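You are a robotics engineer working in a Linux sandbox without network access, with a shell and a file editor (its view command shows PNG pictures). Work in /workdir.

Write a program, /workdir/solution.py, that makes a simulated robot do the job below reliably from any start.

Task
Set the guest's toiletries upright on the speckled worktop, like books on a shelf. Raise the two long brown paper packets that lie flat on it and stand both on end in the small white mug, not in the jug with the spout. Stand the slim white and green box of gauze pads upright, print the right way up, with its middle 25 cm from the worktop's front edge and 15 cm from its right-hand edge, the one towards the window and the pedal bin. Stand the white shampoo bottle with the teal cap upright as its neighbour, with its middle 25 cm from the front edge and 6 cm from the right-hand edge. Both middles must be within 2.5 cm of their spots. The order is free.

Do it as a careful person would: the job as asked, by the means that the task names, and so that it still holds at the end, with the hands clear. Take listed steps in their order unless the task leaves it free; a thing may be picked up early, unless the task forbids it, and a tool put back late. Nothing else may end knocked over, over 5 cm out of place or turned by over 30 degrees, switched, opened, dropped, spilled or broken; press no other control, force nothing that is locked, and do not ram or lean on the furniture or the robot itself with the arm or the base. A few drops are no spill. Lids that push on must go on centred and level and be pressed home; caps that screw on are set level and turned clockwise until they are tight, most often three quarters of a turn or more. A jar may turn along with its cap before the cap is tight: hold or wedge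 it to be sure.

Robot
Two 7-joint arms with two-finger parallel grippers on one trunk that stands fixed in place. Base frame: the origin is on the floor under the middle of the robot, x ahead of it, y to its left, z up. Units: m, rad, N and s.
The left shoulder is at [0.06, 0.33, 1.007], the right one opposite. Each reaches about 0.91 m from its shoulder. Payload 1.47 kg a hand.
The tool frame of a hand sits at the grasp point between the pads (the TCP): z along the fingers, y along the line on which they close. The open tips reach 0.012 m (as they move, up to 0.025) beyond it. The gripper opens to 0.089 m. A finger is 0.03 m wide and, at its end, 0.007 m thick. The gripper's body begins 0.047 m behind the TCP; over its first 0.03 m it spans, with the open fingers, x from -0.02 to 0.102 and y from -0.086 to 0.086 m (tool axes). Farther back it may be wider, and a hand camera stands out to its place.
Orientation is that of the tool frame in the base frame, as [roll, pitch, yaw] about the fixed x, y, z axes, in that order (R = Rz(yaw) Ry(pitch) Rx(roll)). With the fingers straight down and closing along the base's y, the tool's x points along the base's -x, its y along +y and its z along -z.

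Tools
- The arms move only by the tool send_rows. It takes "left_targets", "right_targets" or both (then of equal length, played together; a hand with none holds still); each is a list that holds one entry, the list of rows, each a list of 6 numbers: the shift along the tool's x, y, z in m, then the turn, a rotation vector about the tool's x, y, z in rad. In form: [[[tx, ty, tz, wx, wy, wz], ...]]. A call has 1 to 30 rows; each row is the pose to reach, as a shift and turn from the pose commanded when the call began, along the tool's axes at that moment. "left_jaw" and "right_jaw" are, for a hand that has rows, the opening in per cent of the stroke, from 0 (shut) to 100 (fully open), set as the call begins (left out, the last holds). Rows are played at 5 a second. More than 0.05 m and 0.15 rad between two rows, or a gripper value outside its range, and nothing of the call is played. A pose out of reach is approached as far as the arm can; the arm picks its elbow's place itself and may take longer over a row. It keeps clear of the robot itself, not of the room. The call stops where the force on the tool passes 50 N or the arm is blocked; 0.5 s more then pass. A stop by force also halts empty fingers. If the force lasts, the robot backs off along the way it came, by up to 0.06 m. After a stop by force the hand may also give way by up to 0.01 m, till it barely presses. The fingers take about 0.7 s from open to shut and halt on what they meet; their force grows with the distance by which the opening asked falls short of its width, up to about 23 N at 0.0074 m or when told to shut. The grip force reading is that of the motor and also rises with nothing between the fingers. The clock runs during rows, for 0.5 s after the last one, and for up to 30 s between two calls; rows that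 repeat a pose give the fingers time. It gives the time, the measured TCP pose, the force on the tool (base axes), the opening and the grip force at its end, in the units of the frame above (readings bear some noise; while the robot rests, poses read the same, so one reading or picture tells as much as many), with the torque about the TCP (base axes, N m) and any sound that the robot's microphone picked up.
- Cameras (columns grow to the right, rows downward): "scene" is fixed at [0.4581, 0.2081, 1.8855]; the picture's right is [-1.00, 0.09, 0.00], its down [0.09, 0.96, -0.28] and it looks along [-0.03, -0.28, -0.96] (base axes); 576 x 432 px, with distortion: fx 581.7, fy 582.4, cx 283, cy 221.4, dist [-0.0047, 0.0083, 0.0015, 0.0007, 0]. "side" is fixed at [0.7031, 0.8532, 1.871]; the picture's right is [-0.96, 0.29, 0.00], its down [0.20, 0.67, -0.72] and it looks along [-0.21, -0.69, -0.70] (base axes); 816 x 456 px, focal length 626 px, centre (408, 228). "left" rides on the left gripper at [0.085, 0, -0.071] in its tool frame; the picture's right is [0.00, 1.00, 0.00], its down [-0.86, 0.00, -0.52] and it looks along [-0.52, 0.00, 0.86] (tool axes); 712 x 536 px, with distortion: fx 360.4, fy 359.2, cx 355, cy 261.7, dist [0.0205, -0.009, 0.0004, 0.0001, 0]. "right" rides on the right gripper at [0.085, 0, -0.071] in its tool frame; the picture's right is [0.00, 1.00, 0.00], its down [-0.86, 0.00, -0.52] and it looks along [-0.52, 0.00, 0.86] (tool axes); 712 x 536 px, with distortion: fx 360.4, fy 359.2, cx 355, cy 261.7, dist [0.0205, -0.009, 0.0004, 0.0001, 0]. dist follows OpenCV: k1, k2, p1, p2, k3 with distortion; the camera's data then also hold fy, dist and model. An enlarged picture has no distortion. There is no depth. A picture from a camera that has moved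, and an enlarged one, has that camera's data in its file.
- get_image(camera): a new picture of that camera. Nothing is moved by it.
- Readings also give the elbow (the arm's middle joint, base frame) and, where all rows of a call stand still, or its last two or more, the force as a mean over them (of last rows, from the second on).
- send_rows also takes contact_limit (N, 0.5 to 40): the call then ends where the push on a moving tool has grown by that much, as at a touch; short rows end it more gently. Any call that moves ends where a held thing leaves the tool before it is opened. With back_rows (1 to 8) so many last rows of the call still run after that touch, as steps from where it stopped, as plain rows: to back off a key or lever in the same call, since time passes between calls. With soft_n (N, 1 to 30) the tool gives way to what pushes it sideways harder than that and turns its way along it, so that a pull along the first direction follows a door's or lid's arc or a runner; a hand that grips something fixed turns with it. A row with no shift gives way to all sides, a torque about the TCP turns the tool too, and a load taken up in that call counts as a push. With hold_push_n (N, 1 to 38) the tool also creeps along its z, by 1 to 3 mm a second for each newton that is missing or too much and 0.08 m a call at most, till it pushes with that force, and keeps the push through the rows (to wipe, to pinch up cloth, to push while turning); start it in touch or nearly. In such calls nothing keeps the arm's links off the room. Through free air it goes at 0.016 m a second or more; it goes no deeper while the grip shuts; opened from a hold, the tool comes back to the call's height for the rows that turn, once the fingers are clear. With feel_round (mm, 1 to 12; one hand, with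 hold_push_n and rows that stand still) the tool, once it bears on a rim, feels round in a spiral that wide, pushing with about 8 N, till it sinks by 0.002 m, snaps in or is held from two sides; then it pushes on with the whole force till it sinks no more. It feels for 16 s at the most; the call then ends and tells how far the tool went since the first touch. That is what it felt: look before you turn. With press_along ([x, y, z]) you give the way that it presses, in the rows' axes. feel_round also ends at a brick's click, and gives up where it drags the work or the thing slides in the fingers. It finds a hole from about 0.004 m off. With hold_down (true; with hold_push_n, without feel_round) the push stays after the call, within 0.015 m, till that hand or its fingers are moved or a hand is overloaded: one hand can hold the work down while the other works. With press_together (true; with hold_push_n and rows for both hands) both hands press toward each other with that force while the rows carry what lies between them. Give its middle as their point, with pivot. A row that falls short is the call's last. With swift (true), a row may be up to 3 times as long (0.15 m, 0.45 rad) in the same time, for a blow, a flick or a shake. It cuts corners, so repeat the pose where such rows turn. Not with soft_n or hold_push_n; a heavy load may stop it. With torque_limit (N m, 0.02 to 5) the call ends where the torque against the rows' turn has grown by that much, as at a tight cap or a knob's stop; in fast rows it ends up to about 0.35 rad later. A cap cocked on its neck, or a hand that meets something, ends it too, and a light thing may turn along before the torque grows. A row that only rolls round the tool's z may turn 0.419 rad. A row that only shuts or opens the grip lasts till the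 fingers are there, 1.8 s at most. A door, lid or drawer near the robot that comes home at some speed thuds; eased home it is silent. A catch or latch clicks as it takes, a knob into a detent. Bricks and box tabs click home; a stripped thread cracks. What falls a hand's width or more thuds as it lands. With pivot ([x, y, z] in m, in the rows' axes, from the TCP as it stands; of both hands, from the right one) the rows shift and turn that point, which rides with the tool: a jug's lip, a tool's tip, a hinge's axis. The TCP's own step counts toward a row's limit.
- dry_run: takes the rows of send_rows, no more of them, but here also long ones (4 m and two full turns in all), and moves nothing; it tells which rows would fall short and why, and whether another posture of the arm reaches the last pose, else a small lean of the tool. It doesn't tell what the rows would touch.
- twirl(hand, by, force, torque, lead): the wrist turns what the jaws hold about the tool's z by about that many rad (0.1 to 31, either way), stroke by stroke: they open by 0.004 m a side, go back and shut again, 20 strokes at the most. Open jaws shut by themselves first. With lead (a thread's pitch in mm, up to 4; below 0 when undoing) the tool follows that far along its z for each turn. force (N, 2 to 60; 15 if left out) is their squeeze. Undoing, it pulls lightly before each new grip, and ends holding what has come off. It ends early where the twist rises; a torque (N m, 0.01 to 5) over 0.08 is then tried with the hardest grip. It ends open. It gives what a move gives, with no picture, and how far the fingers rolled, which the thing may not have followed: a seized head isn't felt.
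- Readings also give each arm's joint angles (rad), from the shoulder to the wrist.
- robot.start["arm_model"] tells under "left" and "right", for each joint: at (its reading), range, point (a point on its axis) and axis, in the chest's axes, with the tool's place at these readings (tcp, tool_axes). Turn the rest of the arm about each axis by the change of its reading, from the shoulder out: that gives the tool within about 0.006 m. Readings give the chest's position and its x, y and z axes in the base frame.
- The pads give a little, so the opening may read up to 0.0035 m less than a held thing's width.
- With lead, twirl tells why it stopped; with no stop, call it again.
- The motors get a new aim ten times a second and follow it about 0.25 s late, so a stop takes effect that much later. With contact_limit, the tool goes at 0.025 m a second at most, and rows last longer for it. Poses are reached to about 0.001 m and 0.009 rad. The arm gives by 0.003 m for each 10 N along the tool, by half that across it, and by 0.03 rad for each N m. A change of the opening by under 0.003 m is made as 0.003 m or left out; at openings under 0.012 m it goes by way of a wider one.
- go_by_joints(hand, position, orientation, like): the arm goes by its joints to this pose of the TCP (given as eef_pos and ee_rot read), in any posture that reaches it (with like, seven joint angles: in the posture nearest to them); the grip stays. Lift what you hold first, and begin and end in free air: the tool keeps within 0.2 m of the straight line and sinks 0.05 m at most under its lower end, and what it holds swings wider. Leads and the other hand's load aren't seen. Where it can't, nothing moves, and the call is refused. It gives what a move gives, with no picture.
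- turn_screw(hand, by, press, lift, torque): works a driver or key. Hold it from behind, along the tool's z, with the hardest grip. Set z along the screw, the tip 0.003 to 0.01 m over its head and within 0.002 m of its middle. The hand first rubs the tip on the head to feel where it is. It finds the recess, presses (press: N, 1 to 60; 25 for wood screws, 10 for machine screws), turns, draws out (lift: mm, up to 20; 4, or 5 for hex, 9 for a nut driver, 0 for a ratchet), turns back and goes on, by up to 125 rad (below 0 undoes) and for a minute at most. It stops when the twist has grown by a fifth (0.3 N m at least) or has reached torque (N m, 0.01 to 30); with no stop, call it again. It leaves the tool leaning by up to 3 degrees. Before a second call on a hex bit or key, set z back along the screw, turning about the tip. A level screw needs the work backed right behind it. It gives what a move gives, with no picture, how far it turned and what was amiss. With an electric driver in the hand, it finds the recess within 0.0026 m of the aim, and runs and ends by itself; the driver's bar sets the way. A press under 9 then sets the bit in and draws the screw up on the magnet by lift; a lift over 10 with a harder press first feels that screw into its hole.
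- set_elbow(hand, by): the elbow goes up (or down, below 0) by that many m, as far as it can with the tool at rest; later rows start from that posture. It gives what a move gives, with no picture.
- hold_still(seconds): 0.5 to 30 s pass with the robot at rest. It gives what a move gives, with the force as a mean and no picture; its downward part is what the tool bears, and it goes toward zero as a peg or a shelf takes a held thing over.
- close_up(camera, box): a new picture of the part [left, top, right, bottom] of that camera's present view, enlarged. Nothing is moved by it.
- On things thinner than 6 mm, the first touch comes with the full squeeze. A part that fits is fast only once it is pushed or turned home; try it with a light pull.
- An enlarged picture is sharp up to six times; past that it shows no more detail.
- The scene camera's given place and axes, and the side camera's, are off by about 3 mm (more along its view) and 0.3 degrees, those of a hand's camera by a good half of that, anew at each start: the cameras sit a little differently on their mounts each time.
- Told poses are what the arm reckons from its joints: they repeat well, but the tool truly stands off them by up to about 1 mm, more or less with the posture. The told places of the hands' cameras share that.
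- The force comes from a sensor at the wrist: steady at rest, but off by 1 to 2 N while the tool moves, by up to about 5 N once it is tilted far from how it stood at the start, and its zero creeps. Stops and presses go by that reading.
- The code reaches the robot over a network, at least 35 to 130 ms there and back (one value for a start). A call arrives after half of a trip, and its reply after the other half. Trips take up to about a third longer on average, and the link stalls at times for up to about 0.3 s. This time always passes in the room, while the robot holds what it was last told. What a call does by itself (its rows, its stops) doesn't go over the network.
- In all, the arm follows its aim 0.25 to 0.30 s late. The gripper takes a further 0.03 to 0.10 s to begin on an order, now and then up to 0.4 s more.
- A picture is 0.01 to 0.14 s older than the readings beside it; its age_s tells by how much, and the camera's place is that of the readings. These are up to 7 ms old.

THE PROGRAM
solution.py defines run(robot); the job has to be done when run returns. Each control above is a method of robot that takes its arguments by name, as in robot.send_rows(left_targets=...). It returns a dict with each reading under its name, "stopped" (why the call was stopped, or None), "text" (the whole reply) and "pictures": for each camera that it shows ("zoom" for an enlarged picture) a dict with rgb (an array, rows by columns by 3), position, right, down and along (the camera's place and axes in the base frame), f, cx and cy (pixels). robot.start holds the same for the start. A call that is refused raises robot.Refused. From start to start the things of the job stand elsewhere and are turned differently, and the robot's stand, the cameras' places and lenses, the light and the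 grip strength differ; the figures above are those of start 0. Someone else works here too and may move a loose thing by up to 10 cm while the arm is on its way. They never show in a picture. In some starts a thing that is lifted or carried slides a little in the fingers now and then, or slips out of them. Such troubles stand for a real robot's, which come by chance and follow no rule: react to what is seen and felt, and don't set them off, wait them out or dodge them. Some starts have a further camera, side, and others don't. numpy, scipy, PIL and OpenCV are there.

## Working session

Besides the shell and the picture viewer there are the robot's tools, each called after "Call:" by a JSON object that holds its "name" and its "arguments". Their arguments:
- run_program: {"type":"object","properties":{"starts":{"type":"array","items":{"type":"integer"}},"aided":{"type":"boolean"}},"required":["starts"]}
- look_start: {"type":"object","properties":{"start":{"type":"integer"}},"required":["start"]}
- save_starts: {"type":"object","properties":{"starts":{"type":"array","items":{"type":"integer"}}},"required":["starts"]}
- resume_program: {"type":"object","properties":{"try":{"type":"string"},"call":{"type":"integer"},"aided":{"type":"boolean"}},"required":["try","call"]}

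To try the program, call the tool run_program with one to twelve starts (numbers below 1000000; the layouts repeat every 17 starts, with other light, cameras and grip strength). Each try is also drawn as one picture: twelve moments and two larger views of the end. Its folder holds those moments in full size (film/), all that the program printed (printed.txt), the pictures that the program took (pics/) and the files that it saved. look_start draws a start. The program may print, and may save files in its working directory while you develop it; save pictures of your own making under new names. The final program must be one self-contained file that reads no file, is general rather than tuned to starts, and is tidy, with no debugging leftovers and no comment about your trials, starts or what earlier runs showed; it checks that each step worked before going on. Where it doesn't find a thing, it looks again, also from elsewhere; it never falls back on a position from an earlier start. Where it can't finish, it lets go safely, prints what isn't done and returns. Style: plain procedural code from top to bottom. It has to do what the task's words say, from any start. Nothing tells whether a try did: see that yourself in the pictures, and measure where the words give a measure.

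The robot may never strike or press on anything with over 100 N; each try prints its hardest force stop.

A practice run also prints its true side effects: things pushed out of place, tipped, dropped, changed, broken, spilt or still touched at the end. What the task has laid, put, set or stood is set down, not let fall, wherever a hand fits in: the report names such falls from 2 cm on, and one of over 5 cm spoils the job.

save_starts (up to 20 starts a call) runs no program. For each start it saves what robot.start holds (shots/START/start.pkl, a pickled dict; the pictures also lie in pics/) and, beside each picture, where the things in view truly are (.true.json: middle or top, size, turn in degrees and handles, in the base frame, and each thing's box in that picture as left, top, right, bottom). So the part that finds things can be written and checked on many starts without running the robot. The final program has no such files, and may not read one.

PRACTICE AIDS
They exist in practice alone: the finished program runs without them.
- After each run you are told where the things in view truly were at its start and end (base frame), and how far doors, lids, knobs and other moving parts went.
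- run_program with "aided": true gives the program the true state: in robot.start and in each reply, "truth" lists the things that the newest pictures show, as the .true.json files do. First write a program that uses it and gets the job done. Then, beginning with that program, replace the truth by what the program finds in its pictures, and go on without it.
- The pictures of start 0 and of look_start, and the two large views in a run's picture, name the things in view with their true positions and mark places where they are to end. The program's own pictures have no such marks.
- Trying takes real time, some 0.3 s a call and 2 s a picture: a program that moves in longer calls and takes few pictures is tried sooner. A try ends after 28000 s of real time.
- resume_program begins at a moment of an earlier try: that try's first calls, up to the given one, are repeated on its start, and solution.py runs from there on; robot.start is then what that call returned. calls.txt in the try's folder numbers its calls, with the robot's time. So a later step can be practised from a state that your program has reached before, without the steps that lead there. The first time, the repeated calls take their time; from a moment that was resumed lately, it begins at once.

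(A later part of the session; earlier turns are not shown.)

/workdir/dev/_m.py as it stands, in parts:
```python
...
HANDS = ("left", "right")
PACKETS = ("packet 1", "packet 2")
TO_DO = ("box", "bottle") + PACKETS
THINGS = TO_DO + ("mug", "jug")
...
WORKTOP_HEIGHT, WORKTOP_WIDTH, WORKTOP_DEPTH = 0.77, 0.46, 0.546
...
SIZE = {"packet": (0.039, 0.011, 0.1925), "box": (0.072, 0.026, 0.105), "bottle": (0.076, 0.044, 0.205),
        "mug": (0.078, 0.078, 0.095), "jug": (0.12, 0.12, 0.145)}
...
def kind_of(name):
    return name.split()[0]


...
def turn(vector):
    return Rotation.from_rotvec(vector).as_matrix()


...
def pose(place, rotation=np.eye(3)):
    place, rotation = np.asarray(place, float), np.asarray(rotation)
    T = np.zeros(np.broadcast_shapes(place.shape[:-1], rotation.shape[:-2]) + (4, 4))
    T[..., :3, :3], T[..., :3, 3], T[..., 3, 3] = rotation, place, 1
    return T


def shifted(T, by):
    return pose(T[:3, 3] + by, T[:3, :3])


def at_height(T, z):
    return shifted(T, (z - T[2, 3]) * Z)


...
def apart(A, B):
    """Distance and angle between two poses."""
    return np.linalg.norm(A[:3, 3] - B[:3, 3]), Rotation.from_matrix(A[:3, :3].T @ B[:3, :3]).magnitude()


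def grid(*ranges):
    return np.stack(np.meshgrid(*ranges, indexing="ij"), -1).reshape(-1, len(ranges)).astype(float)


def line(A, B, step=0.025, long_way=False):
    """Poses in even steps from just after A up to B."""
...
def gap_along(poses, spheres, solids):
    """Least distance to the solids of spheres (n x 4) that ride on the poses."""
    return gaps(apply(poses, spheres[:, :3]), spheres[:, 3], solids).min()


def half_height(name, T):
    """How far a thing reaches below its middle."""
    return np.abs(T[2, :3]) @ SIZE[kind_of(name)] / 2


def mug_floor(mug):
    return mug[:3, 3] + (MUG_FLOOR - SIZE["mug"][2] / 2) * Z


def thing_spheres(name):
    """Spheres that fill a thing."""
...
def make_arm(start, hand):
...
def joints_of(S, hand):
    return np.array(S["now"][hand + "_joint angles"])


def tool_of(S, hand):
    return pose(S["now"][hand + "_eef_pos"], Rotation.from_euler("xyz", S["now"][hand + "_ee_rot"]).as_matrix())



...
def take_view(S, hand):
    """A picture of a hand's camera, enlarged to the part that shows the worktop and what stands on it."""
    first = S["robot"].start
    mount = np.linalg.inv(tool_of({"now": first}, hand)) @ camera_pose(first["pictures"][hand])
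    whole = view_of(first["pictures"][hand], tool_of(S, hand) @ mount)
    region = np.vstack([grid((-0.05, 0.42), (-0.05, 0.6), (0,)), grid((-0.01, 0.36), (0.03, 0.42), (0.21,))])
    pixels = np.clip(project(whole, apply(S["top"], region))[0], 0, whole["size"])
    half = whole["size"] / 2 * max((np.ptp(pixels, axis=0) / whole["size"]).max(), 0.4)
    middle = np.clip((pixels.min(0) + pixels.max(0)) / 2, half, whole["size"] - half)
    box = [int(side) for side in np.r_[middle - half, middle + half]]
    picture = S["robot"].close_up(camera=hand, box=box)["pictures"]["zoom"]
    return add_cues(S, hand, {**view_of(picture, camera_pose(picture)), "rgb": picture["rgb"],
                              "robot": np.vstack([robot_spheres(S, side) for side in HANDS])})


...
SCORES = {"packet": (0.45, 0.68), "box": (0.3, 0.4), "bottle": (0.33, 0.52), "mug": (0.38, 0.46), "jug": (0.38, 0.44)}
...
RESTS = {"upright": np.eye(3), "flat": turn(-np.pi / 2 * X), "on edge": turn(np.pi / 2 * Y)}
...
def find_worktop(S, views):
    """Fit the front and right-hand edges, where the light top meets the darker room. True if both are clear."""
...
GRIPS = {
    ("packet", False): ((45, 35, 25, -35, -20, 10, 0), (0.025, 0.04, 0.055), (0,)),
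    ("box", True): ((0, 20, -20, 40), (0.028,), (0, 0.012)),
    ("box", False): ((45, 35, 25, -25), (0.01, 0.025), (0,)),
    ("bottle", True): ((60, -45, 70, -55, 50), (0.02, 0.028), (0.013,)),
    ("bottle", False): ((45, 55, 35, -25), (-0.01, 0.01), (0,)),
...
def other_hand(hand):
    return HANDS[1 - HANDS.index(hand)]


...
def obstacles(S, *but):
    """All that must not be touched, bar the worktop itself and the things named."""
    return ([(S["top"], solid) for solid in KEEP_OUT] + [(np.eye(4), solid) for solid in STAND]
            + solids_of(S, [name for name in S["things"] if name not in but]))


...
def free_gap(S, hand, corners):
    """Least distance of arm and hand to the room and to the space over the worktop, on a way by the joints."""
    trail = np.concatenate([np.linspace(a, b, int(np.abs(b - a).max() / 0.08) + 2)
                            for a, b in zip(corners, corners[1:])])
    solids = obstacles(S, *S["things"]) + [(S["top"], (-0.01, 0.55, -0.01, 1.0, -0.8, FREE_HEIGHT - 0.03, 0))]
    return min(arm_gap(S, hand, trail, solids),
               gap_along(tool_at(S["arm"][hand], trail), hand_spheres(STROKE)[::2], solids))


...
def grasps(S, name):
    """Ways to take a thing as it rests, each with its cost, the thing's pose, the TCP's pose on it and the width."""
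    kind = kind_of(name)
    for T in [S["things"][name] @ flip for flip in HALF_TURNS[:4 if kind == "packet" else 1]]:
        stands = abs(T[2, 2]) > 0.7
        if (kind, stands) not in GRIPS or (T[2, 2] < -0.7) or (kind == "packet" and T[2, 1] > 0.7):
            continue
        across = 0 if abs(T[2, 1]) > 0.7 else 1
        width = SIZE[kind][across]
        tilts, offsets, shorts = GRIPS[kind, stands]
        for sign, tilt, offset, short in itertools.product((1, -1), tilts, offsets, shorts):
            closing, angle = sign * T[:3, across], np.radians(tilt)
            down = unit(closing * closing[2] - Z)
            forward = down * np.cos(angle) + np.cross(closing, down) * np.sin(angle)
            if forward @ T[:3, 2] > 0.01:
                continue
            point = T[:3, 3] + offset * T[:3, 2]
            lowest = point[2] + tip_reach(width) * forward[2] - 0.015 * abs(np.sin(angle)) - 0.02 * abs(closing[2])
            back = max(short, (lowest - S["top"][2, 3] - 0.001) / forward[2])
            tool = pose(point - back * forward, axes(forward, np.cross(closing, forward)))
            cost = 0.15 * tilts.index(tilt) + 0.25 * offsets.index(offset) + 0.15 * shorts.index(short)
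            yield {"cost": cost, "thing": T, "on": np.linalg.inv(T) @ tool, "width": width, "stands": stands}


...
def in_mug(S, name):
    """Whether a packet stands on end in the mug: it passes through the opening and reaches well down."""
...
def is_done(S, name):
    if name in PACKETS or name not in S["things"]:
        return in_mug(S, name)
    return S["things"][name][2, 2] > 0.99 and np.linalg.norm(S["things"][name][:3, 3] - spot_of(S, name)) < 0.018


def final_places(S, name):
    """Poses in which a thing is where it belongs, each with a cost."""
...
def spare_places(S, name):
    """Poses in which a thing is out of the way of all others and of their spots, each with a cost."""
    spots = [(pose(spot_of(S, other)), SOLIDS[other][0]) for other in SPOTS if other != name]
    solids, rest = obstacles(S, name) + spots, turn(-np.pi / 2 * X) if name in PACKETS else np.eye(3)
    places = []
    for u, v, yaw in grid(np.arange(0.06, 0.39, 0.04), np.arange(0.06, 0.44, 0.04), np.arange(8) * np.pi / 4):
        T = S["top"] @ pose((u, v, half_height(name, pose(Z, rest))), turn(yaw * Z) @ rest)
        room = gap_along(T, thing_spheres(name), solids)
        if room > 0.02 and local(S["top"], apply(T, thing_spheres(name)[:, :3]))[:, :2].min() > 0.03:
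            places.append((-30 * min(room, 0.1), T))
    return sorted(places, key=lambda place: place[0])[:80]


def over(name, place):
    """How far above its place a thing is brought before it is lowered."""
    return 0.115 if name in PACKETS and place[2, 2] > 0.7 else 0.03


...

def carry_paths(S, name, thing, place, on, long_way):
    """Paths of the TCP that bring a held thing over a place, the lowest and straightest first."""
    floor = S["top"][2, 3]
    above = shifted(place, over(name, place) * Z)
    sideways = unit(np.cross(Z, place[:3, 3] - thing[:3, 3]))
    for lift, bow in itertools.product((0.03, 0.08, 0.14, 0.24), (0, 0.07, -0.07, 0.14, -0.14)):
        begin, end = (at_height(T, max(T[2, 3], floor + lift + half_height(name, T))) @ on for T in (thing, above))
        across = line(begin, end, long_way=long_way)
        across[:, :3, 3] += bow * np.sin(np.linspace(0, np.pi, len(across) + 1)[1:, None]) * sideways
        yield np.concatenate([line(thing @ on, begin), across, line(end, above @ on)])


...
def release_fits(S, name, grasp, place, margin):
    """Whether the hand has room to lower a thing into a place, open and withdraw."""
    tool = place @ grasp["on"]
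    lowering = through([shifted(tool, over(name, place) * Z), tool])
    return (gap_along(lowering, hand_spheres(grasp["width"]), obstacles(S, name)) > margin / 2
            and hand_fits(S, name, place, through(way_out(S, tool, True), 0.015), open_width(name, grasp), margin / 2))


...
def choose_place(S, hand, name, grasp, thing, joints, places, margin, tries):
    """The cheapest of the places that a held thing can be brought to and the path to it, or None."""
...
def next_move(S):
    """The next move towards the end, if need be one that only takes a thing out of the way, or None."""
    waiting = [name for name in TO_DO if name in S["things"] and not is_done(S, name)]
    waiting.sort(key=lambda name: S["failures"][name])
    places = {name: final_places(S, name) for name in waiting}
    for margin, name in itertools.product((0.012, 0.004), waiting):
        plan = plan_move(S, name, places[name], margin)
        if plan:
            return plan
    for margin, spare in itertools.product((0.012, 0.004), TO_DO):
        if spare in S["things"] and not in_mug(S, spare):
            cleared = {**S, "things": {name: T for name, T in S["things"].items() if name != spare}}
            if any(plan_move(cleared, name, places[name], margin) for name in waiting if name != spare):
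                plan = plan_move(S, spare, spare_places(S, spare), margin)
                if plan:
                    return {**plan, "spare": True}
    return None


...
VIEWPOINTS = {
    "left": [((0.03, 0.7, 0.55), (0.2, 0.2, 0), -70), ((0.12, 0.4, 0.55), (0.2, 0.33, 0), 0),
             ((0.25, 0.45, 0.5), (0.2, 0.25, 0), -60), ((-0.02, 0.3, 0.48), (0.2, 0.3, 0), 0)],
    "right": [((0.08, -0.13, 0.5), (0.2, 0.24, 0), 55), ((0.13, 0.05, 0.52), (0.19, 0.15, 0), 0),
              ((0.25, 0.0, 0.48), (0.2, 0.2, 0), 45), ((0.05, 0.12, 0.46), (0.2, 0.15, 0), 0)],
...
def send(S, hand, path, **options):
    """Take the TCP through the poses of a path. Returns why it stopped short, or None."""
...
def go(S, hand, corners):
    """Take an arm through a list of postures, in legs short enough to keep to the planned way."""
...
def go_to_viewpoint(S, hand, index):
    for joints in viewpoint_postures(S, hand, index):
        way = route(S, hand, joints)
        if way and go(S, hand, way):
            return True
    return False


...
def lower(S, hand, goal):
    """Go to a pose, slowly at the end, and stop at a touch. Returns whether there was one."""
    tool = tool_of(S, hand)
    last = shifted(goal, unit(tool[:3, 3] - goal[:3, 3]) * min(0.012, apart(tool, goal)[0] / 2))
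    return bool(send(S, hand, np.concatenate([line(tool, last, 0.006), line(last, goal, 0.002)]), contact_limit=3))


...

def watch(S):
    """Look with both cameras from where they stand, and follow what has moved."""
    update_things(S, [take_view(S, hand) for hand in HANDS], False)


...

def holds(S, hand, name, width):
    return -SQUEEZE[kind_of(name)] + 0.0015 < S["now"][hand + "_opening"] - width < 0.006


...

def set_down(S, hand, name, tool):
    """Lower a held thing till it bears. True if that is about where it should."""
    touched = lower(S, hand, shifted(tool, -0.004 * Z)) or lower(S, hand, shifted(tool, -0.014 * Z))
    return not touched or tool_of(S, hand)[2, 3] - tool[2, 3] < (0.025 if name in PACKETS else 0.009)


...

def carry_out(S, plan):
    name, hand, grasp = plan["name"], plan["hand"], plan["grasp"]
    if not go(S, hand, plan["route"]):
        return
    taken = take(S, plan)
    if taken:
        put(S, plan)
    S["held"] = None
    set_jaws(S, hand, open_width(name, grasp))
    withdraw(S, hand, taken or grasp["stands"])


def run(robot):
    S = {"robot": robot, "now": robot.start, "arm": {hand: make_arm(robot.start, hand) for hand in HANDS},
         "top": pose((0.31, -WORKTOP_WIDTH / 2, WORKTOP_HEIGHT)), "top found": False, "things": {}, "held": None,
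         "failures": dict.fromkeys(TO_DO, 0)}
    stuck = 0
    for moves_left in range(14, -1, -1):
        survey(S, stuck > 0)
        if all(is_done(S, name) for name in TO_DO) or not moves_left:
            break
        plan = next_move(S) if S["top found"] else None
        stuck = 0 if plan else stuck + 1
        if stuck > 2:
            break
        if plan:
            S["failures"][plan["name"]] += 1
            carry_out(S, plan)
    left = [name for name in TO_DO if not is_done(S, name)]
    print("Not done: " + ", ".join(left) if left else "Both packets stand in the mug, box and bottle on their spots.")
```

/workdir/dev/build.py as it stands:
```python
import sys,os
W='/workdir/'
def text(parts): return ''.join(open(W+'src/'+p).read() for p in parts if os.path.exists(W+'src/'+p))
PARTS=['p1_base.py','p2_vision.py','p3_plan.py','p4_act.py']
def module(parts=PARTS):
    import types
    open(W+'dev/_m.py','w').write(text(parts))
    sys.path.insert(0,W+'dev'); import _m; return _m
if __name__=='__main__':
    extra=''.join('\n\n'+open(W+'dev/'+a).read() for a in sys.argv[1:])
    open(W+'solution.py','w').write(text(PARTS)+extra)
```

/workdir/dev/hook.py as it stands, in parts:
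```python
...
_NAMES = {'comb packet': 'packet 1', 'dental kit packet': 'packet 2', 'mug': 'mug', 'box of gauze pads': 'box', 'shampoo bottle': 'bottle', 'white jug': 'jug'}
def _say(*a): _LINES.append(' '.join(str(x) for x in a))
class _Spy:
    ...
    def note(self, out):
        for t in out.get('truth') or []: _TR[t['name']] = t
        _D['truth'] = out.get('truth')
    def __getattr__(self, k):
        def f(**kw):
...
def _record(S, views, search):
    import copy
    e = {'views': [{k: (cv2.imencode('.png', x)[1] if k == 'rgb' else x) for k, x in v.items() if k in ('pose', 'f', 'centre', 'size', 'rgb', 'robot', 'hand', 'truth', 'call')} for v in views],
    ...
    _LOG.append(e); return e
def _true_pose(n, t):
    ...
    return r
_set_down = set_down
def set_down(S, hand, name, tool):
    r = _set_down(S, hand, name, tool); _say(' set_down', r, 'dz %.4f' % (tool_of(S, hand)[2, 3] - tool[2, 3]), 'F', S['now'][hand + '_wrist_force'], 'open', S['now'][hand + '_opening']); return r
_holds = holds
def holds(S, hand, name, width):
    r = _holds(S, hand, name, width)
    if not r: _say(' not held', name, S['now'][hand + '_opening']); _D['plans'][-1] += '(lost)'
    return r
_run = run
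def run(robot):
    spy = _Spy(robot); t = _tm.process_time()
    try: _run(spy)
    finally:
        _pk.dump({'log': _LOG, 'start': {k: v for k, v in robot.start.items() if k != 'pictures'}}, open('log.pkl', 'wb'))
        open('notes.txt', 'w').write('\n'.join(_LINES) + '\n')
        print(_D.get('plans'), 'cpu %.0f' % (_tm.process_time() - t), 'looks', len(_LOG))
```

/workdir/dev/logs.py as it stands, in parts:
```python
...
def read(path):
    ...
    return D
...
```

```bash
cd /workdir/dev; export OMP_NUM_THREADS=1 OPENBLAS_NUM_THREADS=1; python - <<'E'
p='/workdir/src/p3_plan.py'; s=open(p).read()
s=s.replace('''    ("box", True): ((0''','''    ("packet", True): ((45, -45, 60, -60, 25, -25), (0.06, 0.04, 0.075), (0,)),
    ("box", True): ((0''')
s=s.replace('''        if (kind, stands) not in GRIPS or (T[2, 2] < -0.7) or (kind == "packet" and T[2, 1] > 0.7):
            continue
        across = 0 if abs(T[2, 1]) > 0.7 else 1''','''        if T[2, 2] < -0.7 or (kind == "packet" and T[2, 1] > 0.7):
            continue
        across = 0 if abs(T[2, 1]) > 0.7 or (kind == "packet" and stands) else 1''')
a=s.index('def over('); b=s.index('def carry_paths(')
s=s[:a]+'''def into_mug(name, place):
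    return name in PACKETS and place[2, 2] > 0.7


def over(S, name, place):
    """The shift from a place to where a thing is brought before it is lowered. A packet enters near the mug's axis."""
    if not into_mug(name, place):
        return 0.03 * Z
    foot = place[:3, 3] - SIZE["packet"][2] / 2 * place[:3, 2]
    return 0.115 * Z + 0.85 * (mug_floor(S["things"]["mug"]) - foot)


def place_fits(S, name, place, margin):
    """Whether a thing can be lowered into a place."""
    path = pose(place[:3, 3] + np.linspace(0, 1, 6)[:, None] * over(S, name, place), place[:3, :3])
    if into_mug(name, place):
        return gap_along(path, thing_spheres(name), obstacles(S, name, "mug")) > (margin - 0.007) / 2
    return gap_along(path, thing_spheres(name), obstacles(S, name)) > margin


'''+s[b:]
s=s.replace("shifted(place, over(name, place) * Z)","shifted(place, over(S, name, place))").replace("shifted(tool, over(name, place) * Z)","shifted(tool, over(S, name, place))")
s=s.replace('''rest = obstacles(S, name) + spots, turn(-np.pi / 2 * X) if name in PACKETS else np.eye(3)''','''rest = obstacles(S, name) + spots, RESTS["flat" if name in PACKETS else "upright"]''')
s=s.replace("((0.03, 0.7, 0.55), (0.2, 0.2, 0), -70), ((0.12, 0.4, 0.55), (0.2, 0.33, 0), 0)","((0.03, 0.7, 0.55), (0.22, 0.2, 0.09), -68), ((0.12, 0.4, 0.55), (0.23, 0.33, 0), 0)")
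s=s.replace("((0.08, -0.13, 0.5), (0.2, 0.24, 0), 55), ((0.13, 0.05, 0.52), (0.19, 0.15, 0), 0)","((0.08, -0.13, 0.5), (0.23, 0.25, 0.13), 58), ((0.13, 0.05, 0.52), (0.23, 0.15, 0), 0)")
s=s.replace('''solids = obstacles(S, *S["things"]) + [(S["top"], (-0.01''','''solids = obstacles(S) + [(S["top"], (-0.01''')
open(p,'w').write(s)

p='/workdir/src/p2_vision.py'; s=open(p).read()
s=s.replace('''    region = np.vstack([grid((-0.05, 0.42), (-0.05, 0.6), (0,)), grid((-0.01, 0.36), (0.03, 0.42), (0.21,))])
''','''    region = np.vstack([grid((-0.05, 0.42), (-0.05, 0.6), [0]),
                        grid((0, 0.4), (0.03, 0.42), [0.32 if S["held"] else 0.21])])
''')
open(p,'w').write(s)

p='/workdir/src/p4_act.py'; s=open(p).read()
a=s.index('def watch('); b=s.index('def holds(')
s=s[:a]+'''def watch(S, hand):
    """Look with both cameras while a hand works, and follow what has moved. Returns what is not to be seen.

    The other hand looks for a thing that has vanished from further viewpoints.
    """
    views, observer = [take_view(S, side) for side in HANDS], other_hand(hand)
    gone = follow_things(S, views)
    if gone:
        for index in (2, 3):
            if gone and go_to_viewpoint(S, observer, index):
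                views.append(take_view(S, observer))
                gone = follow_things(S, views)
        go_to_viewpoint(S, observer, 0)
    return gone


def survey(S, first_hand, thorough):
    """Look the worktop over from several sides and end with both hands at their posts."""
    views = []
    for indices in ((1, 0), (3, 2, 0)):
        for hand, index in itertools.product((first_hand, other_hand(first_hand)), indices):
            if go_to_viewpoint(S, hand, index) and (index or len(indices) == 2):
                views.append(take_view(S, hand))
        S["top found"] = S["top found"] or find_worktop(S, views)
        if S["top found"]:
            find_things(S, views)
        if len(S["things"]) == len(THINGS) and not thorough:
            return


'''+s[b:]
s=s.replace('''        watch(S)
        if name not in S["things"]:
            return False
''','''        gone = watch(S, hand)
        if name in gone or (gone and S["tries"][name] < 3):
            return False
''')
a=s.index('def set_down('); b=s.index('def carry_out(')
s=s[:a]+'''def set_down(S, hand, tool):
    """Lower a held thing till it bears, at most a little below the tool pose given. Returns whether it does."""
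    return lower(S, hand, shifted(tool, -0.004 * Z)) or lower(S, hand, shifted(tool, -0.014 * Z))


def look_at_held(S, grasp):
    """Watch the held thing and note how it sits in the fingers now. Returns what is not to be seen."""
    name, hand = S["held"]
    S["things"][name] = tool_of(S, hand) @ np.linalg.inv(grasp["on"])
    gone = watch(S, hand)
    grasp["on"] = np.linalg.inv(S["things"][name]) @ tool_of(S, hand)
    return gone


def find_place(S, grasp, spare):
    """A place for the held thing and the path to it, or None. With spare, any free place will do."""
    name, hand = S["held"]
    places = spare_places(S, name) if spare else final_places(S, name)
    for margin in (0.012, 0.004, 0):
        free = [(cost, place) for cost, place in places if place_fits(S, name, place, margin)]
        found = free and choose_place(S, hand, name, grasp, S["things"][name], joints_of(S, hand), free, margin, 12)
        if found:
            return found
    return None


def stands_well(S, name, place, slack):
    """Whether a held thing that has touched down stands in its place, so that it may be let go."""
    T = S["things"][name]
    bottom = T[2, 3] - half_height(name, T)
    if into_mug(name, place):
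        return in_mug(S, name) and bottom - mug_floor(S["things"]["mug"])[2] < 2 * slack
    return bottom - S["top"][2, 3] < slack and apart(T, place)[1] < 0.2 and place_fits(S, name, place, -0.004)


def put(S, plan):
    """Carry a held thing to its place, watching it in the fingers and the place itself, and set it down there."""
    name, hand, grasp = plan["name"], plan["hand"], dict(plan["grasp"])
    S["held"] = (name, hand)
    send(S, hand, line(tool_of(S, hand), shifted(tool_of(S, hand), 0.03 * Z), 0.008))
    for attempt in range(12):
        if not holds(S, hand, name, grasp["width"]):
            return
        gone = look_at_held(S, grasp)
        spare = plan["spare"] or attempt > 7 or (name in PACKETS and "mug" in gone)
        found = (not spare and find_place(S, grasp, False)) or find_place(S, grasp, True)
        if not found:
            break
        place, path = found
        distance, angle = apart(tool_of(S, hand), path[-1])
        if send(S, hand, path) or distance > 0.02 or angle > 0.15:
            continue
        touched = set_down(S, hand, place @ grasp["on"])
        if not holds(S, hand, name, grasp["width"]):
            return
        gone = look_at_held(S, grasp)
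        if touched and stands_well(S, name, place, 0.008 + 0.002 * attempt) and not (name in PACKETS and "mug" in gone):
            if into_mug(name, place):
                send(S, hand, shifted(tool_of(S, hand), 0.001 * Z)[None])
            return
        send(S, hand, line(tool_of(S, hand), path[-1], 0.01))
    thing = tool_of(S, hand) @ np.linalg.inv(grasp["on"])
    set_down(S, hand, at_height(thing, S["top"][2, 3] + half_height(name, thing)) @ grasp["on"])


'''+s[b:]
a=s.index('def run(')
s=s[:a]+'''def run(robot):
    S = {"robot": robot, "now": robot.start, "arm": {hand: make_arm(robot.start, hand) for hand in HANDS},
         "top": pose((0.31, -WORKTOP_WIDTH / 2, WORKTOP_HEIGHT)), "top found": False, "things": {}, "held": None,
         "white": dict.fromkeys(HANDS, (0, 0)), "tries": dict.fromkeys(TO_DO, 0)}
    hand, stuck = HANDS[0], 0
    for moves_left in range(16, -1, -1):
        survey(S, hand, stuck > 0)
        if all(is_done(S, name) for name in TO_DO) or not moves_left:
            break
        plan = next_move(S)
        stuck = 0 if plan else stuck + 1
        if stuck > 2:
            break
        if plan:
            hand = plan["hand"]
            S["tries"][plan["name"]] += 1
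            carry_out(S, plan)
    left = [name for name in TO_DO if not is_done(S, name)]
    print("Not done: " + ", ".join(left) if left else "Both packets stand in the mug, box and bottle on their spots.")
'''
open(p,'w').write(s)
p='/workdir/src/p3_plan.py'; s=open(p).read(); s=s.replace('S["failures"]','S["tries"]'); open(p,'w').write(s)

s=open('hook.py').read()
s=s.replace("        for t in out.get('truth') or []: _TR[t['name']] = t","        for t in out.get('truth') or []:\n            if t['name'] in _NAMES and t['centre'][2] < 1.3: _TR[t['name']] = t")
a=s.index('_set_down = set_down'); b=s.index('_holds = holds')
s=s[:a]+'''_set_down = set_down
def set_down(S, hand, tool):
    r = _set_down(S, hand, tool); _say(' set_down', r, 'dz %.4f' % (tool_of(S, hand)[2, 3] - tool[2, 3]), 'F', S['now'][hand + '_wrist_force'], 'open', S['now'][hand + '_opening'], 'call', S['robot'].n); return r
_stands_well = stands_well
def stands_well(S, name, place, slack):
    r = _stands_well(S, name, place, slack); T = S['things'][name]
    if not r: _D['plans'][-1] += '(again)'
    _say(' stands_well', r, 'bottom %.4f' % (T[2, 3] - half_height(name, T) - 0.77), 'off', np.round(apart(T, place), 3)); return r
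def _report(S, e, tag):
    import copy; e['after'] = copy.deepcopy(S['things']); out = []
    for n in THINGS:
        if n not in S['things']: out.append(n + ':NONE'); continue
        T = S['things'][n]; f = S['fits'].get(n); held = bool(S['held']) and S['held'][0] == n; x = ''
        if n in e['things'] and not e['search'] and apart(T, e['things'][n])[0] > 0.008: x += ' MOVED%.0f' % (1000 * apart(T, e['things'][n])[0])
        c = [np.linalg.norm(_true_pose(m, _TR[k])[:3, 3] - T[:3, 3]) * 1000 for k, m in _NAMES.items() if k in _TR and kind_of(m) == kind_of(n)]
        if c and (min(c) > 6 or held): x += ' err%.0f' % min(c)
        if e['search'] and (T[2, 2] < 0.99 if n not in PACKETS else abs(T[2, 1]) < 0.99): x += ' lean%.0f' % np.degrees(np.arccos(min(1, abs(T[2, 2])))) + ('in' if n in PACKETS and in_mug(S, n) else '')
        if f and (f['score'] < SCORES[kind_of(n)][1] or x): x += ' (%.2f,%d)' % (f['score'], f['shown'])
        if x: out.append(('H:' if held else '') + n + x)
    _say('  ', tag, len(_LOG) - 1, 'call', S['robot'].n, ' | '.join(out))
_find_things = find_things
def find_things(S, views):
    e = _record(S, views, True); S['fits'] = {}; _find_things(S, views); _report(S, e, 'S%d' % len(views))
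    if len(views) > 4: _D.setdefault('plans', []).append('<more views>')
_follow_things = follow_things
def follow_things(S, views):
    e = _record(S, views, False); S['fits'] = {}; g = _follow_things(S, views); _report(S, e, 'w' + (' GONE ' + str(g) if g else ''))
    if g: _D['plans'][-1] += '(gone %s)' % g[0]
    return g
'''+s[b:]
open('hook.py','w').write(s)
E
cat world.py t8.py; grep -n "failures" *.py | grep -v _m.py
```

```text
from lib import *
def true_things(M,T):
    th={}
    for n,k in(('packet 1','comb packet'),('packet 2','dental kit packet'),('mug','mug'),('box','box of gauze pads'),('bottle','shampoo bottle'),('jug','white jug')):
        if k not in T: continue
        t=T[k]; c=np.array(t['centre'],float); R=M.turn(np.radians(t['yaw'])*M.Z)
        if n.startswith('packet'): R=R@M.turn(-np.pi/2*M.X)
        if n=='mug': c=c-0.019*R[:,0]
        if n=='jug': c=c-0.016*R[:,0]
        if n=='bottle': c=c+0.005*M.Z
        th[n]=M.pose(c,R)
    return th
def true_top(M,T):
    w=T['wash cupboard worktop']['top']; return M.pose((w[0]-0.273,w[1]-0.23,0.77))
def set_joints(M,S,h,q):
    T=M.tool_at(S['arm'][h],q); S['now']=dict(S['now'])
    S['now'][h+'_joint angles']=q; S['now'][h+'_eef_pos']=T[:3,3]; S['now'][h+'_ee_rot']=Rot.from_matrix(T[:3,:3]).as_euler('xyz')
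def state(M,s):
    st,T=load(s)
    S={'now':{k:v for k,v in st.items() if k!='pictures'},'arm':{h:M.make_arm(st,h) for h in M.HANDS},'top':true_top(M,T),'things':true_things(M,T)}
    if 'jug' not in S['things']: S['things']['jug']=S['top']@M.pose((0.106,0.548,0.0725),M.turn(np.radians(-60)*M.Z))
    return S
import build; M=build.module()
from world import *
import time,sys,collections
np.set_printoptions(precision=2,suppress=True,linewidth=200)
def to_posts(S):
    for h in M.HANDS: set_joints(M,S,h,M.viewpoint_postures(S,h,0)[0])
def desc(S,p):
    g=p['grasp']; t=g['thing']@g['on']; e=p['place']@g['on']
    az=lambda T: np.degrees(np.arctan2(T[1,2],T[0,2])); tl=lambda T: np.degrees(np.arccos(-T[2,2]))*(1 if T[2,0]>=0 else -1)
    return f"{p['name']}:{p['hand'][0]} c{g['cost']:.1f} az{az(t):.0f}/{tl(t):.0f}->{az(e):.0f}/{tl(e):.0f}"
def solve(S):
    S['failures']=collections.Counter(); out=[]
    for k in range(9):
        if all(M.is_done(S,n) for n in('box','bottle')+M.PACKETS): return True,out
        t=time.time(); p=M.next_move(S)
        if not p: out.append('NONE %.0fs'%(time.time()-t)); return False,out
        S['things'][p['name']]=p['place']
        out.append(desc(S,p)+('' if M.is_done(S,p['name']) else ' PARK')+' %.0fs'%(time.time()-t))
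    return False,out
if __name__=='__main__':
  for s in map(int,sys.argv[1:]):
    S=state(M,s)
    for i in (1,0):
        for h in M.HANDS:
            q=M.viewpoint_postures(S,h,i)[0]; r=M.route(S,h,q)
            if r is None or len(r)>1: print('route',h,i,r and len(r))
            set_joints(M,S,h,q)
    ok,out=solve(S); print(s,ok,' | '.join(out),flush=True)
t8.py:12:    S['failures']=collections.Counter(); out=[]
t9.py:3:S=state(M,s); to_posts(S); S['failures']=collections.Counter()
```

```bash
cd /workdir/dev; export OMP_NUM_THREADS=1 OPENBLAS_NUM_THREADS=1; sed -i "s/'failures'/'tries'/" t8.py t9.py; sed -i 's/c=c-0.016\*R/c=c-0.0205*R/' world.py; python -c "import build; build.module()"; python t8.py 0 1 2 3 4 5 6 7 8 > o0.txt 2>&1 & (sleep 1; python t8.py 9 10 11 12 13 14 15 16 > o1.txt 2>&1); wait; cat o0.txt o1.txt; python build.py hook.py
```

```text
0 True box:r c0.0 az0/0->0/0 0s | bottle:r c0.1 az90/-45->-0/-45 0s | packet 1:l c0.1 az-16/35->-15/-49 0s | packet 2:r c0.0 az2/45->-0/-52 0s
1 True bottle:r c0.1 az90/-45->-0/-45 0s | packet 1:l c0.2 az9/45->-15/-39 0s | box:r c0.1 az0/20->0/20 0s | packet 2:r c0.1 az0/35->-15/-62 0s
2 True box:r c0.1 az0/20->0/20 0s | bottle:r c0.1 az90/-45->-0/-45 0s | packet 1:l c0.0 az-2/45->15/-39 0s | packet 2:r c0.3 az-7/25->15/-72 0s
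3 True box:r c0.1 az0/20->0/20 0s | bottle:r c0.1 az90/-45->-0/-45 0s | packet 2:l c0.8 az0/10->15/-74 19s | packet 1:l c0.1 az-87/35->15/-62 20s
4 True bottle:r c0.1 az90/-45->-0/-45 0s | packet 1:r c0.0 az57/45->15/-39 0s | box:r c0.1 az0/20->0/20 0s | packet 2:r c0.0 az0/45->15/-52 0s
5 True box:r c0.1 az0/20->0/20 0s | bottle:r c0.0 az90/60->-0/60 0s | packet 1:r c0.0 az0/45->15/-39 0s | packet 2:r c0.0 az-1/45->15/-52 0s
6 True box:r c0.1 az0/20->0/20 0s | bottle:r c0.0 az90/60->-0/60 0s | packet 1:l c0.1 az41/35->-0/-49 0s | packet 2:r c0.0 az0/45->15/-52 0s
7 True box:r c0.1 az180/20->-0/20 0s | bottle:l c0.1 az-90/-45->-30/-45 0s | packet 1:l c0.3 az-90/25->15/-59 0s | packet 2:r c0.0 az0/45->15/-52 0s
8 True box:r c0.1 az0/20->-30/20 0s | bottle:r c0.0 az90/60->-0/60 0s | packet 1:l c0.0 az-8/45->-15/-39 0s | packet 2:r c0.0 az0/45->-0/-52 0s
9 True box:l c0.6 az0/40->-30/40 0s | bottle:r c0.1 az90/-45->-0/-45 0s | packet 1:r c0.1 az16/35->30/-49 0s | packet 2:r c0.3 az0/25->15/-72 0s
10 True box:r c0.1 az0/20->0/20 0s | packet 1:l c0.0 az-43/45->-0/-39 0s | bottle:r c0.1 az90/-45->-0/-45 0s | packet 2:r c0.0 az0/45->15/-52 0s
11 True packet 1:r c0.9 az-99/0->15/-84 7s | packet 2:r c0.1 az0/35->15/-62 7s | box:r c0.3 az180/-20->-0/-20 7s | bottle:r c0.1 az-90/-45->0/-45 1s
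12 True box:r c0.1 az0/20->60/20 0s | bottle:r c0.0 az90/60->-0/60 0s | packet 2:l c0.3 az-1/25->-30/-59 21s | packet 1:l c0.1 az-77/35->15/-62 26s
13 True box:r c0.3 az0/20->0/20 0s | bottle:r c0.0 az90/60->-0/60 0s | packet 1:l c0.0 az0/45->-15/-39 0s | packet 2:r c0.0 az-2/45->-0/-52 0s
14 True box:r c0.0 az0/0->0/0 2s | bottle:r c0.1 az90/-45->-0/-45 1s | packet 2:l c0.0 az23/45->15/-39 6s | packet 1:l c0.2 az18/45->-0/-52 6s
15 True box:r c0.0 az0/0->0/0 0s | bottle:r c0.1 az-90/-45->0/-45 0s | packet 1:l c0.1 az-8/35->-30/-49 0s | packet 2:l c0.1 az0/35->-15/-62 2s
16 True box:r c0.1 az0/20->0/20 0s | bottle:r c0.0 az90/60->-0/60 0s | packet 1:l c0.0 az-3/45->-15/-39 0s | packet 2:r c0.0 az0/45->-0/-52 0s
```

Call:
{"name": "run_program", "arguments": {"starts": [34,35,37,40,45,46], "aided": true}}

```text
start 34: the program ran to its end; ended at 335 s after 186 calls; force stops 0; side effects: none; picture: runs/012_start34/film.png
truly, at the start (base frame, m): dental kit packet middle [0.489, 0.103, 0.776], turned 92.0 degrees; mug middle [0.664, 0.041, 0.817], turned 100.0 degrees; comb packet middle [0.428, -0.065, 0.774], turned -106.0 degrees; shampoo bottle middle [0.356, -0.22, 0.867], turned -90.0 degrees; wash cupboard worktop top [0.609, -0.062, 0.77], turned -90.0 degrees; box of gauze pads middle [0.46, -0.155, 0.822], turned 0.0 degrees; shampoo bottle flip lid middle [0.356, -0.22, 0.97], turned to -0.0 degrees (shut 0.0, open 150.0); white jug middle [0.45, 0.242, 0.843], turned -60.0 degrees; kettle lid middle [0.711, 0.279, 0.985], turned to -0.0 degrees (shut 0.0, open 82.0); kettle switch middle [0.613, 0.227, 0.808], turned to 0.0 degrees (shut 0.0, open 14.0); sponge middle [0.565, 0.25, 0.786]
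truly, at the end (base frame, m): dental kit packet middle [0.489, 0.103, 0.776], turned 92.0 degrees; mug middle [0.664, 0.041, 0.817], turned 100.0 degrees; comb packet middle [0.69, 0.018, 0.857], turned 76.0 degrees; shampoo bottle middle [0.582, -0.227, 0.867], turned 178.0 degrees; wash cupboard worktop top [0.609, -0.062, 0.77], turned -90.0 degrees; box of gauze pads middle [0.584, -0.139, 0.822], turned -1.0 degrees; shampoo bottle flip lid middle [0.582, -0.226, 0.97], turned to -0.0 degrees (shut 0.0, open 150.0); white jug middle [0.45, 0.242, 0.843], turned -60.0 degrees; kettle lid middle [0.711, 0.279, 0.985], turned to -0.0 degrees (shut 0.0, open 82.0)
truly, parts that move: shampoo bottle flip lid turns from 0 (shut) to 150 (open) degrees: -0 at the start, -0 to -0 on the way, -0 at the end; kettle lid turns from 0 (shut) to 82 (open) degrees: -0 at the start, -0 to -0 on the way, -0 at the end; kettle switch turns from 0 (shut) to 14 (open) degrees: 0 at the start, 0 to 0 on the way, 0 at the end; shower gel bottle flip lid turns from 0 (shut) to 150 (open) degrees: -0 at the start, -0 to -0 on the way, -0 at the end; wash cupboard drawer slides from 0 (shut) to 415 (open) mm: 0 at the start, 0 to 0 on the way, 0 at the end
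Not done: packet 2
['box', 'bottle', 'packet 1', 'none', '<more views>', 'none', '<more views>', 'none'] cpu 79 looks 27

start 35: the program ran to its end; ended at 381 s after 213 calls; force stops 0; side effects: none; picture: runs/012_start35/film.png
truly, at the start (base frame, m): dental kit packet middle [0.41, 0.16, 0.776], turned -90.0 degrees; mug middle [0.601, 0.028, 0.817], turned 177.0 degrees; comb packet middle [0.561, -0.089, 0.774], turned -81.0 degrees; shampoo bottle middle [0.433, -0.184, 0.867], turned -90.0 degrees; wash cupboard worktop top [0.559, -0.012, 0.77], turned -90.0 degrees; box of gauze pads middle [0.404, 0.002, 0.822], turned 0.0 degrees; shampoo bottle flip lid middle [0.433, -0.184, 0.97], turned to -0.0 degrees (shut 0.0, open 150.0); white jug middle [0.4, 0.292, 0.843], turned -60.0 degrees; kettle lid middle [0.661, 0.329, 0.985], turned to -0.0 degrees (shut 0.0, open 82.0); shower gel bottle flip lid middle [0.75, -0.2, 0.95], turned to -0.0 degrees (shut 0.0, open 150.0); kettle switch middle [0.563, 0.277, 0.808], turned to 0.0 degrees (shut 0.0, open 14.0); sponge middle [0.515, 0.3, 0.786]; lid middle [0.75, 0.05, 1.036], turned -90.0 degrees; kettle middle [0.66, 0.301, 0.884], turned -90.0 degrees; shower gel bottle middle [0.75, -0.2, 0.858], turned -80.0 degrees
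truly, at the end (base frame, m): dental kit packet middle [0.402, 0.105, 0.776], turned -89.0 degrees; mug middle [0.601, 0.028, 0.817], turned 177.0 degrees; comb packet middle [0.643, 0.022, 0.857], turned 78.0 degrees; shampoo bottle middle [0.532, -0.178, 0.867], turned -180.0 degrees; wash cupboard worktop top [0.559, -0.012, 0.77], turned -90.0 degrees; box of gauze pads middle [0.54, -0.078, 0.822], turned -30.0 degrees; shampoo bottle flip lid middle [0.532, -0.178, 0.97], turned to -0.0 degrees (shut 0.0, open 150.0); white jug middle [0.4, 0.292, 0.843], turned -60.0 degrees; kettle lid middle [0.661, 0.329, 0.985], turned to -0.0 degrees (shut 0.0, open 82.0)
truly, parts that move: shampoo bottle flip lid turns from 0 (shut) to 150 (open) degrees: -0 at the start, -0 to -0 on the way, -0 at the end; kettle lid turns from 0 (shut) to 82 (open) degrees: -0 at the start, -0 to -0 on the way, -0 at the end; shower gel bottle flip lid turns from 0 (shut) to 150 (open) degrees: -0 at the start, -0 to -0 on the way, -0 at the end; kettle switch turns from 0 (shut) to 14 (open) degrees: 0 at the start, 0 to 0 on the way, 0 at the end; spray bottle trigger turns from 0 (shut) to 20 (open) degrees: -0 at the start, -0 to -0 on the way, -0 at the end; wash cupboard drawer slides from 0 (shut) to 415 (open) mm: 0 at the start, 0 to 0 on the way, 0 at the end; top drawer unit drawer slides from 0 (shut) to 415 (open) mm: 0 at the start, 0 to 0 on the way, 0 at the end
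Not done: packet 2
['bottle', 'packet 2(x)', 'packet 1', 'box', 'none', '<more views>', 'none', '<more views>', 'none'] cpu 85 looks 30

start 37: the program ran to its end; ended at 306 s after 164 calls; force stops 0; side effects: none; picture: runs/012_start37/film.png
truly, at the start (base frame, m): dental kit packet middle [0.46, 0.21, 0.776], turned -90.0 degrees; mug middle [0.686, 0.076, 0.817], turned -84.0 degrees; comb packet middle [0.524, 0.051, 0.774], turned -177.0 degrees; shampoo bottle middle [0.373, -0.109, 0.867], turned -90.0 degrees; wash cupboard worktop top [0.609, 0.038, 0.77], turned -90.0 degrees; box of gauze pads middle [0.451, 0.112, 0.822], turned 0.0 degrees; shampoo bottle flip lid middle [0.373, -0.109, 0.97], turned to -0.0 degrees (shut 0.0, open 150.0); white jug middle [0.45, 0.342, 0.843], turned -60.0 degrees
truly, at the end (base frame, m): dental kit packet middle [0.713, 0.1, 0.874], turned 99.0 degrees; mug middle [0.686, 0.076, 0.817], turned -84.0 degrees; comb packet middle [0.658, 0.089, 0.86], turned 99.0 degrees; shampoo bottle middle [0.582, -0.126, 0.867], turned 179.0 degrees; wash cupboard worktop top [0.609, 0.038, 0.77], turned -90.0 degrees; box of gauze pads middle [0.597, -0.039, 0.822], turned 0.0 degrees; shampoo bottle flip lid middle [0.583, -0.126, 0.97], turned to -0.0 degrees (shut 0.0, open 150.0); white jug middle [0.45, 0.342, 0.843], turned -60.0 degrees; kettle lid middle [0.711, 0.379, 0.985], turned to -0.0 degrees (shut 0.0, open 82.0)
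truly, parts that move: shampoo bottle flip lid turns from 0 (shut) to 150 (open) degrees: -0 at the start, -0 to -0 on the way, -0 at the end; kettle lid turns from 0 (shut) to 82 (open) degrees: -0 at the start, -0 to -0 on the way, -0 at the end; kettle switch turns from 0 (shut) to 14 (open) degrees: 0 at the start, 0 to 0 on the way, 0 at the end; shower gel bottle flip lid turns from 0 (shut) to 150 (open) degrees: -0 at the start, -0 to -0 on the way, -0 at the end; wash cupboard drawer slides from 0 (shut) to 415 (open) mm: 0 at the start, 0 to 0 on the way, 0 at the end; top drawer unit drawer slides from 0 (shut) to 415 (open) mm: 0 at the start, 0 to 0 on the way, 0 at the end
Both packets stand in the mug, box and bottle on their spots.
['box', 'bottle', 'packet 1', 'packet 2'] cpu 74 looks 29

start 40: the program ran to its end; ended at 318 s after 184 calls; force stops 0; side effects: none; picture: runs/012_start40/film.png
truly, at the start (base frame, m): dental kit packet middle [0.46, 0.16, 0.776], turned -90.0 degrees; mug middle [0.673, 0.101, 0.817], turned -175.0 degrees; comb packet middle [0.404, 0.044, 0.774], turned 131.0 degrees; shampoo bottle middle [0.483, -0.15, 0.867], turned -90.0 degrees; wash cupboard worktop top [0.609, -0.012, 0.77], turned -90.0 degrees; box of gauze pads middle [0.426, -0.081, 0.822], turned 0.0 degrees; shampoo bottle flip lid middle [0.483, -0.15, 0.97], turned to -0.0 degrees (shut 0.0, open 150.0); white jug middle [0.45, 0.292, 0.843], turned -60.0 degrees; sponge middle [0.565, 0.3, 0.786]; kettle switch middle [0.613, 0.278, 0.808], turned to 0.0 degrees (shut 0.0, open 14.0); kettle lid middle [0.711, 0.33, 0.985], turned to -0.0 degrees (shut 0.0, open 82.0); lid middle [0.8, 0.05, 1.036], turned -90.0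 degrees; kettle middle [0.71, 0.302, 0.884], turned -90.0 degrees
truly, at the end (base frame, m): dental kit packet middle [0.709, 0.119, 0.86], turned 134.0 degrees; mug middle [0.673, 0.1, 0.817], turned -175.0 degrees; comb packet middle [0.404, 0.044, 0.774], turned 131.0 degrees; shampoo bottle middle [0.58, -0.178, 0.867], turned -122.0 degrees; wash cupboard worktop top [0.609, -0.012, 0.77], turned -90.0 degrees; box of gauze pads middle [0.593, -0.091, 0.822], turned 1.0 degrees; shampoo bottle flip lid middle [0.58, -0.178, 0.97], turned to -0.0 degrees (shut 0.0, open 150.0); white jug middle [0.45, 0.292, 0.843], turned -60.0 degrees; kettle lid middle [0.711, 0.33, 0.985], turned to -0.0 degrees (shut 0.0, open 82.0)
truly, parts that move: shampoo bottle flip lid turns from 0 (shut) to 150 (open) degrees: -0 at the start, -0 to -0 on the way, -0 at the end; kettle switch turns from 0 (shut) to 14 (open) degrees: 0 at the start, 0 to 0 on the way, 0 at the end; kettle lid turns from 0 (shut) to 82 (open) degrees: -0 at the start, -0 to -0 on the way, -0 at the end; shower gel bottle flip lid turns from 0 (shut) to 150 (open) degrees: -0 at the start, -0 to -0 on the way, -0 at the end; wash cupboard drawer slides from 0 (shut) to 415 (open) mm: 0 at the start, 0 to 0 on the way, 0 at the end; top drawer unit drawer slides from 0 (shut) to 415 (open) mm: 0 at the start, 0 to 0 on the way, 0 at the end
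Not done: packet 2
['box', 'bottle', 'packet 1', 'none', '<more views>', 'none', '<more views>', 'none'] cpu 80 looks 26

start 45: the program ran to its end; ended at 315 s after 169 calls; force stops 0; side effects: none; picture: runs/012_start45/film.png
truly, at the start (base frame, m): dental kit packet middle [0.41, 0.16, 0.776], turned -90.0 degrees; mug middle [0.456, 0.063, 0.817], turned 149.0 degrees; comb packet middle [0.551, -0.054, 0.774], turned 85.0 degrees; shampoo bottle middle [0.306, -0.152, 0.867], turned -90.0 degrees; wash cupboard worktop top [0.559, -0.012, 0.77], turned -90.0 degrees; box of gauze pads middle [0.38, -0.171, 0.822], turned 0.0 degrees; shampoo bottle flip lid middle [0.306, -0.152, 0.97], turned to -0.0 degrees (shut 0.0, open 150.0); white jug middle [0.4, 0.292, 0.843], turned -60.0 degrees; lid middle [0.75, 0.05, 1.036], turned -90.0 degrees; kettle lid middle [0.661, 0.329, 0.985], turned to -0.0 degrees (shut 0.0, open 82.0); kettle switch middle [0.563, 0.277, 0.808], turned to 0.0 degrees (shut 0.0, open 14.0); sponge middle [0.515, 0.3, 0.786]
truly, at the end (base frame, m): dental kit packet middle [0.443, 0.048, 0.873], turned 101.0 degrees; mug middle [0.457, 0.062, 0.817], turned 150.0 degrees; comb packet middle [0.503, 0.056, 0.871], turned -84.0 degrees; shampoo bottle middle [0.531, -0.179, 0.867], turned 1.0 degrees; wash cupboard worktop top [0.559, -0.012, 0.77], turned -90.0 degrees; box of gauze pads middle [0.534, -0.092, 0.822], turned 179.0 degrees; shampoo bottle flip lid middle [0.531, -0.179, 0.97], turned to -0.0 degrees (shut 0.0, open 150.0); white jug middle [0.4, 0.292, 0.843], turned -60.0 degrees; kettle lid middle [0.661, 0.329, 0.985], turned to -0.0 degrees (shut 0.0, open 82.0)
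truly, parts that move: shampoo bottle flip lid turns from 0 (shut) to 150 (open) degrees: -0 at the start, -0 to -0 on the way, -0 at the end; kettle lid turns from 0 (shut) to 82 (open) degrees: -0 at the start, -0 to -0 on the way, -0 at the end; kettle switch turns from 0 (shut) to 14 (open) degrees: 0 at the start, 0 to 0 on the way, 0 at the end; spray bottle trigger turns from 0 (shut) to 20 (open) degrees: -0 at the start, -0 to -0 on the way, -0 at the end; shower gel bottle flip lid turns from 0 (shut) to 150 (open) degrees: -0 at the start, -0 to -0 on the way, -0 at the end; wash cupboard drawer slides from 0 (shut) to 415 (open) mm: 0 at the start, 0 to 0 on the way, 0 at the end; top drawer unit drawer slides from 0 (shut) to 415 (open) mm: 0 at the start, 0 to 0 on the way, 0 at the end
Both packets stand in the mug, box and bottle on their spots.
['packet 1', 'packet 2', 'box', 'bottle'] cpu 68 looks 29

start 46: the program ran to its end; ended at 378 s after 212 calls; force stops 0; side effects: none; picture: runs/012_start46/film.png
truly, at the start (base frame, m): dental kit packet middle [0.452, 0.14, 0.776], turned -91.0 degrees; mug middle [0.671, 0.064, 0.817], turned -165.0 degrees; comb packet middle [0.531, 0.001, 0.774], turned 13.0 degrees; shampoo bottle middle [0.489, -0.188, 0.867], turned -90.0 degrees; wash cupboard worktop top [0.609, -0.012, 0.77], turned -90.0 degrees; box of gauze pads middle [0.432, 0.013, 0.822], turned 0.0 degrees; shampoo bottle flip lid middle [0.489, -0.188, 0.97], turned to -0.0 degrees (shut 0.0, open 150.0); white jug middle [0.45, 0.292, 0.843], turned -60.0 degrees; shower gel bottle flip lid middle [0.8, -0.2, 0.95], turned to -0.0 degrees (shut 0.0, open 150.0); kettle lid middle [0.711, 0.329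, 0.985], turned to -0.0 degrees (shut 0.0, open 82.0)
truly, at the end (base frame, m): dental kit packet middle [0.711, 0.07, 0.862], turned 90.0 degrees; mug middle [0.673, 0.064, 0.817], turned -163.0 degrees; comb packet middle [0.531, 0.001, 0.774], turned 13.0 degrees; shampoo bottle middle [0.576, -0.178, 0.867], turned -180.0 degrees; wash cupboard worktop top [0.609, -0.012, 0.77], turned -90.0 degrees; box of gauze pads middle [0.594, -0.098, 0.822], turned 60.0 degrees; shampoo bottle flip lid middle [0.576, -0.178, 0.97], turned to -0.0 degrees (shut 0.0, open 150.0); white jug middle [0.45, 0.292, 0.843], turned -60.0 degrees; kettle lid middle [0.711, 0.329, 0.985], turned to -0.0 degrees (shut 0.0, open 82.0)
truly, parts that move: shampoo bottle flip lid turns from 0 (shut) to 150 (open) degrees: -0 at the start, -0 to -0 on the way, -0 at the end; shower gel bottle flip lid turns from 0 (shut) to 150 (open) degrees: -0 at the start, -0 to -0 on the way, -0 at the end; kettle lid turns from 0 (shut) to 82 (open) degrees: -0 at the start, -0 to -0 on the way, -0 at the end; kettle switch turns from 0 (shut) to 14 (open) degrees: 0 at the start, 0 to 0 on the way, 0 at the end; wash cupboard drawer slides from 0 (shut) to 415 (open) mm: 0 at the start, 0 to 0 on the way, 0 at the end; spray bottle trigger turns from 0 (shut) to 20 (open) degrees: -0 at the start, -0 to -0 on the way, -0 at the end; top drawer unit drawer slides from 0 (shut) to 415 (open) mm: 0 at the start, 0 to 0 on the way, 0 at the end
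Not done: packet 2
['box', 'bottle(x)', 'packet 1', 'bottle', 'none', '<more views>', 'none', '<more views>', 'none'] cpu 88 looks 30
```

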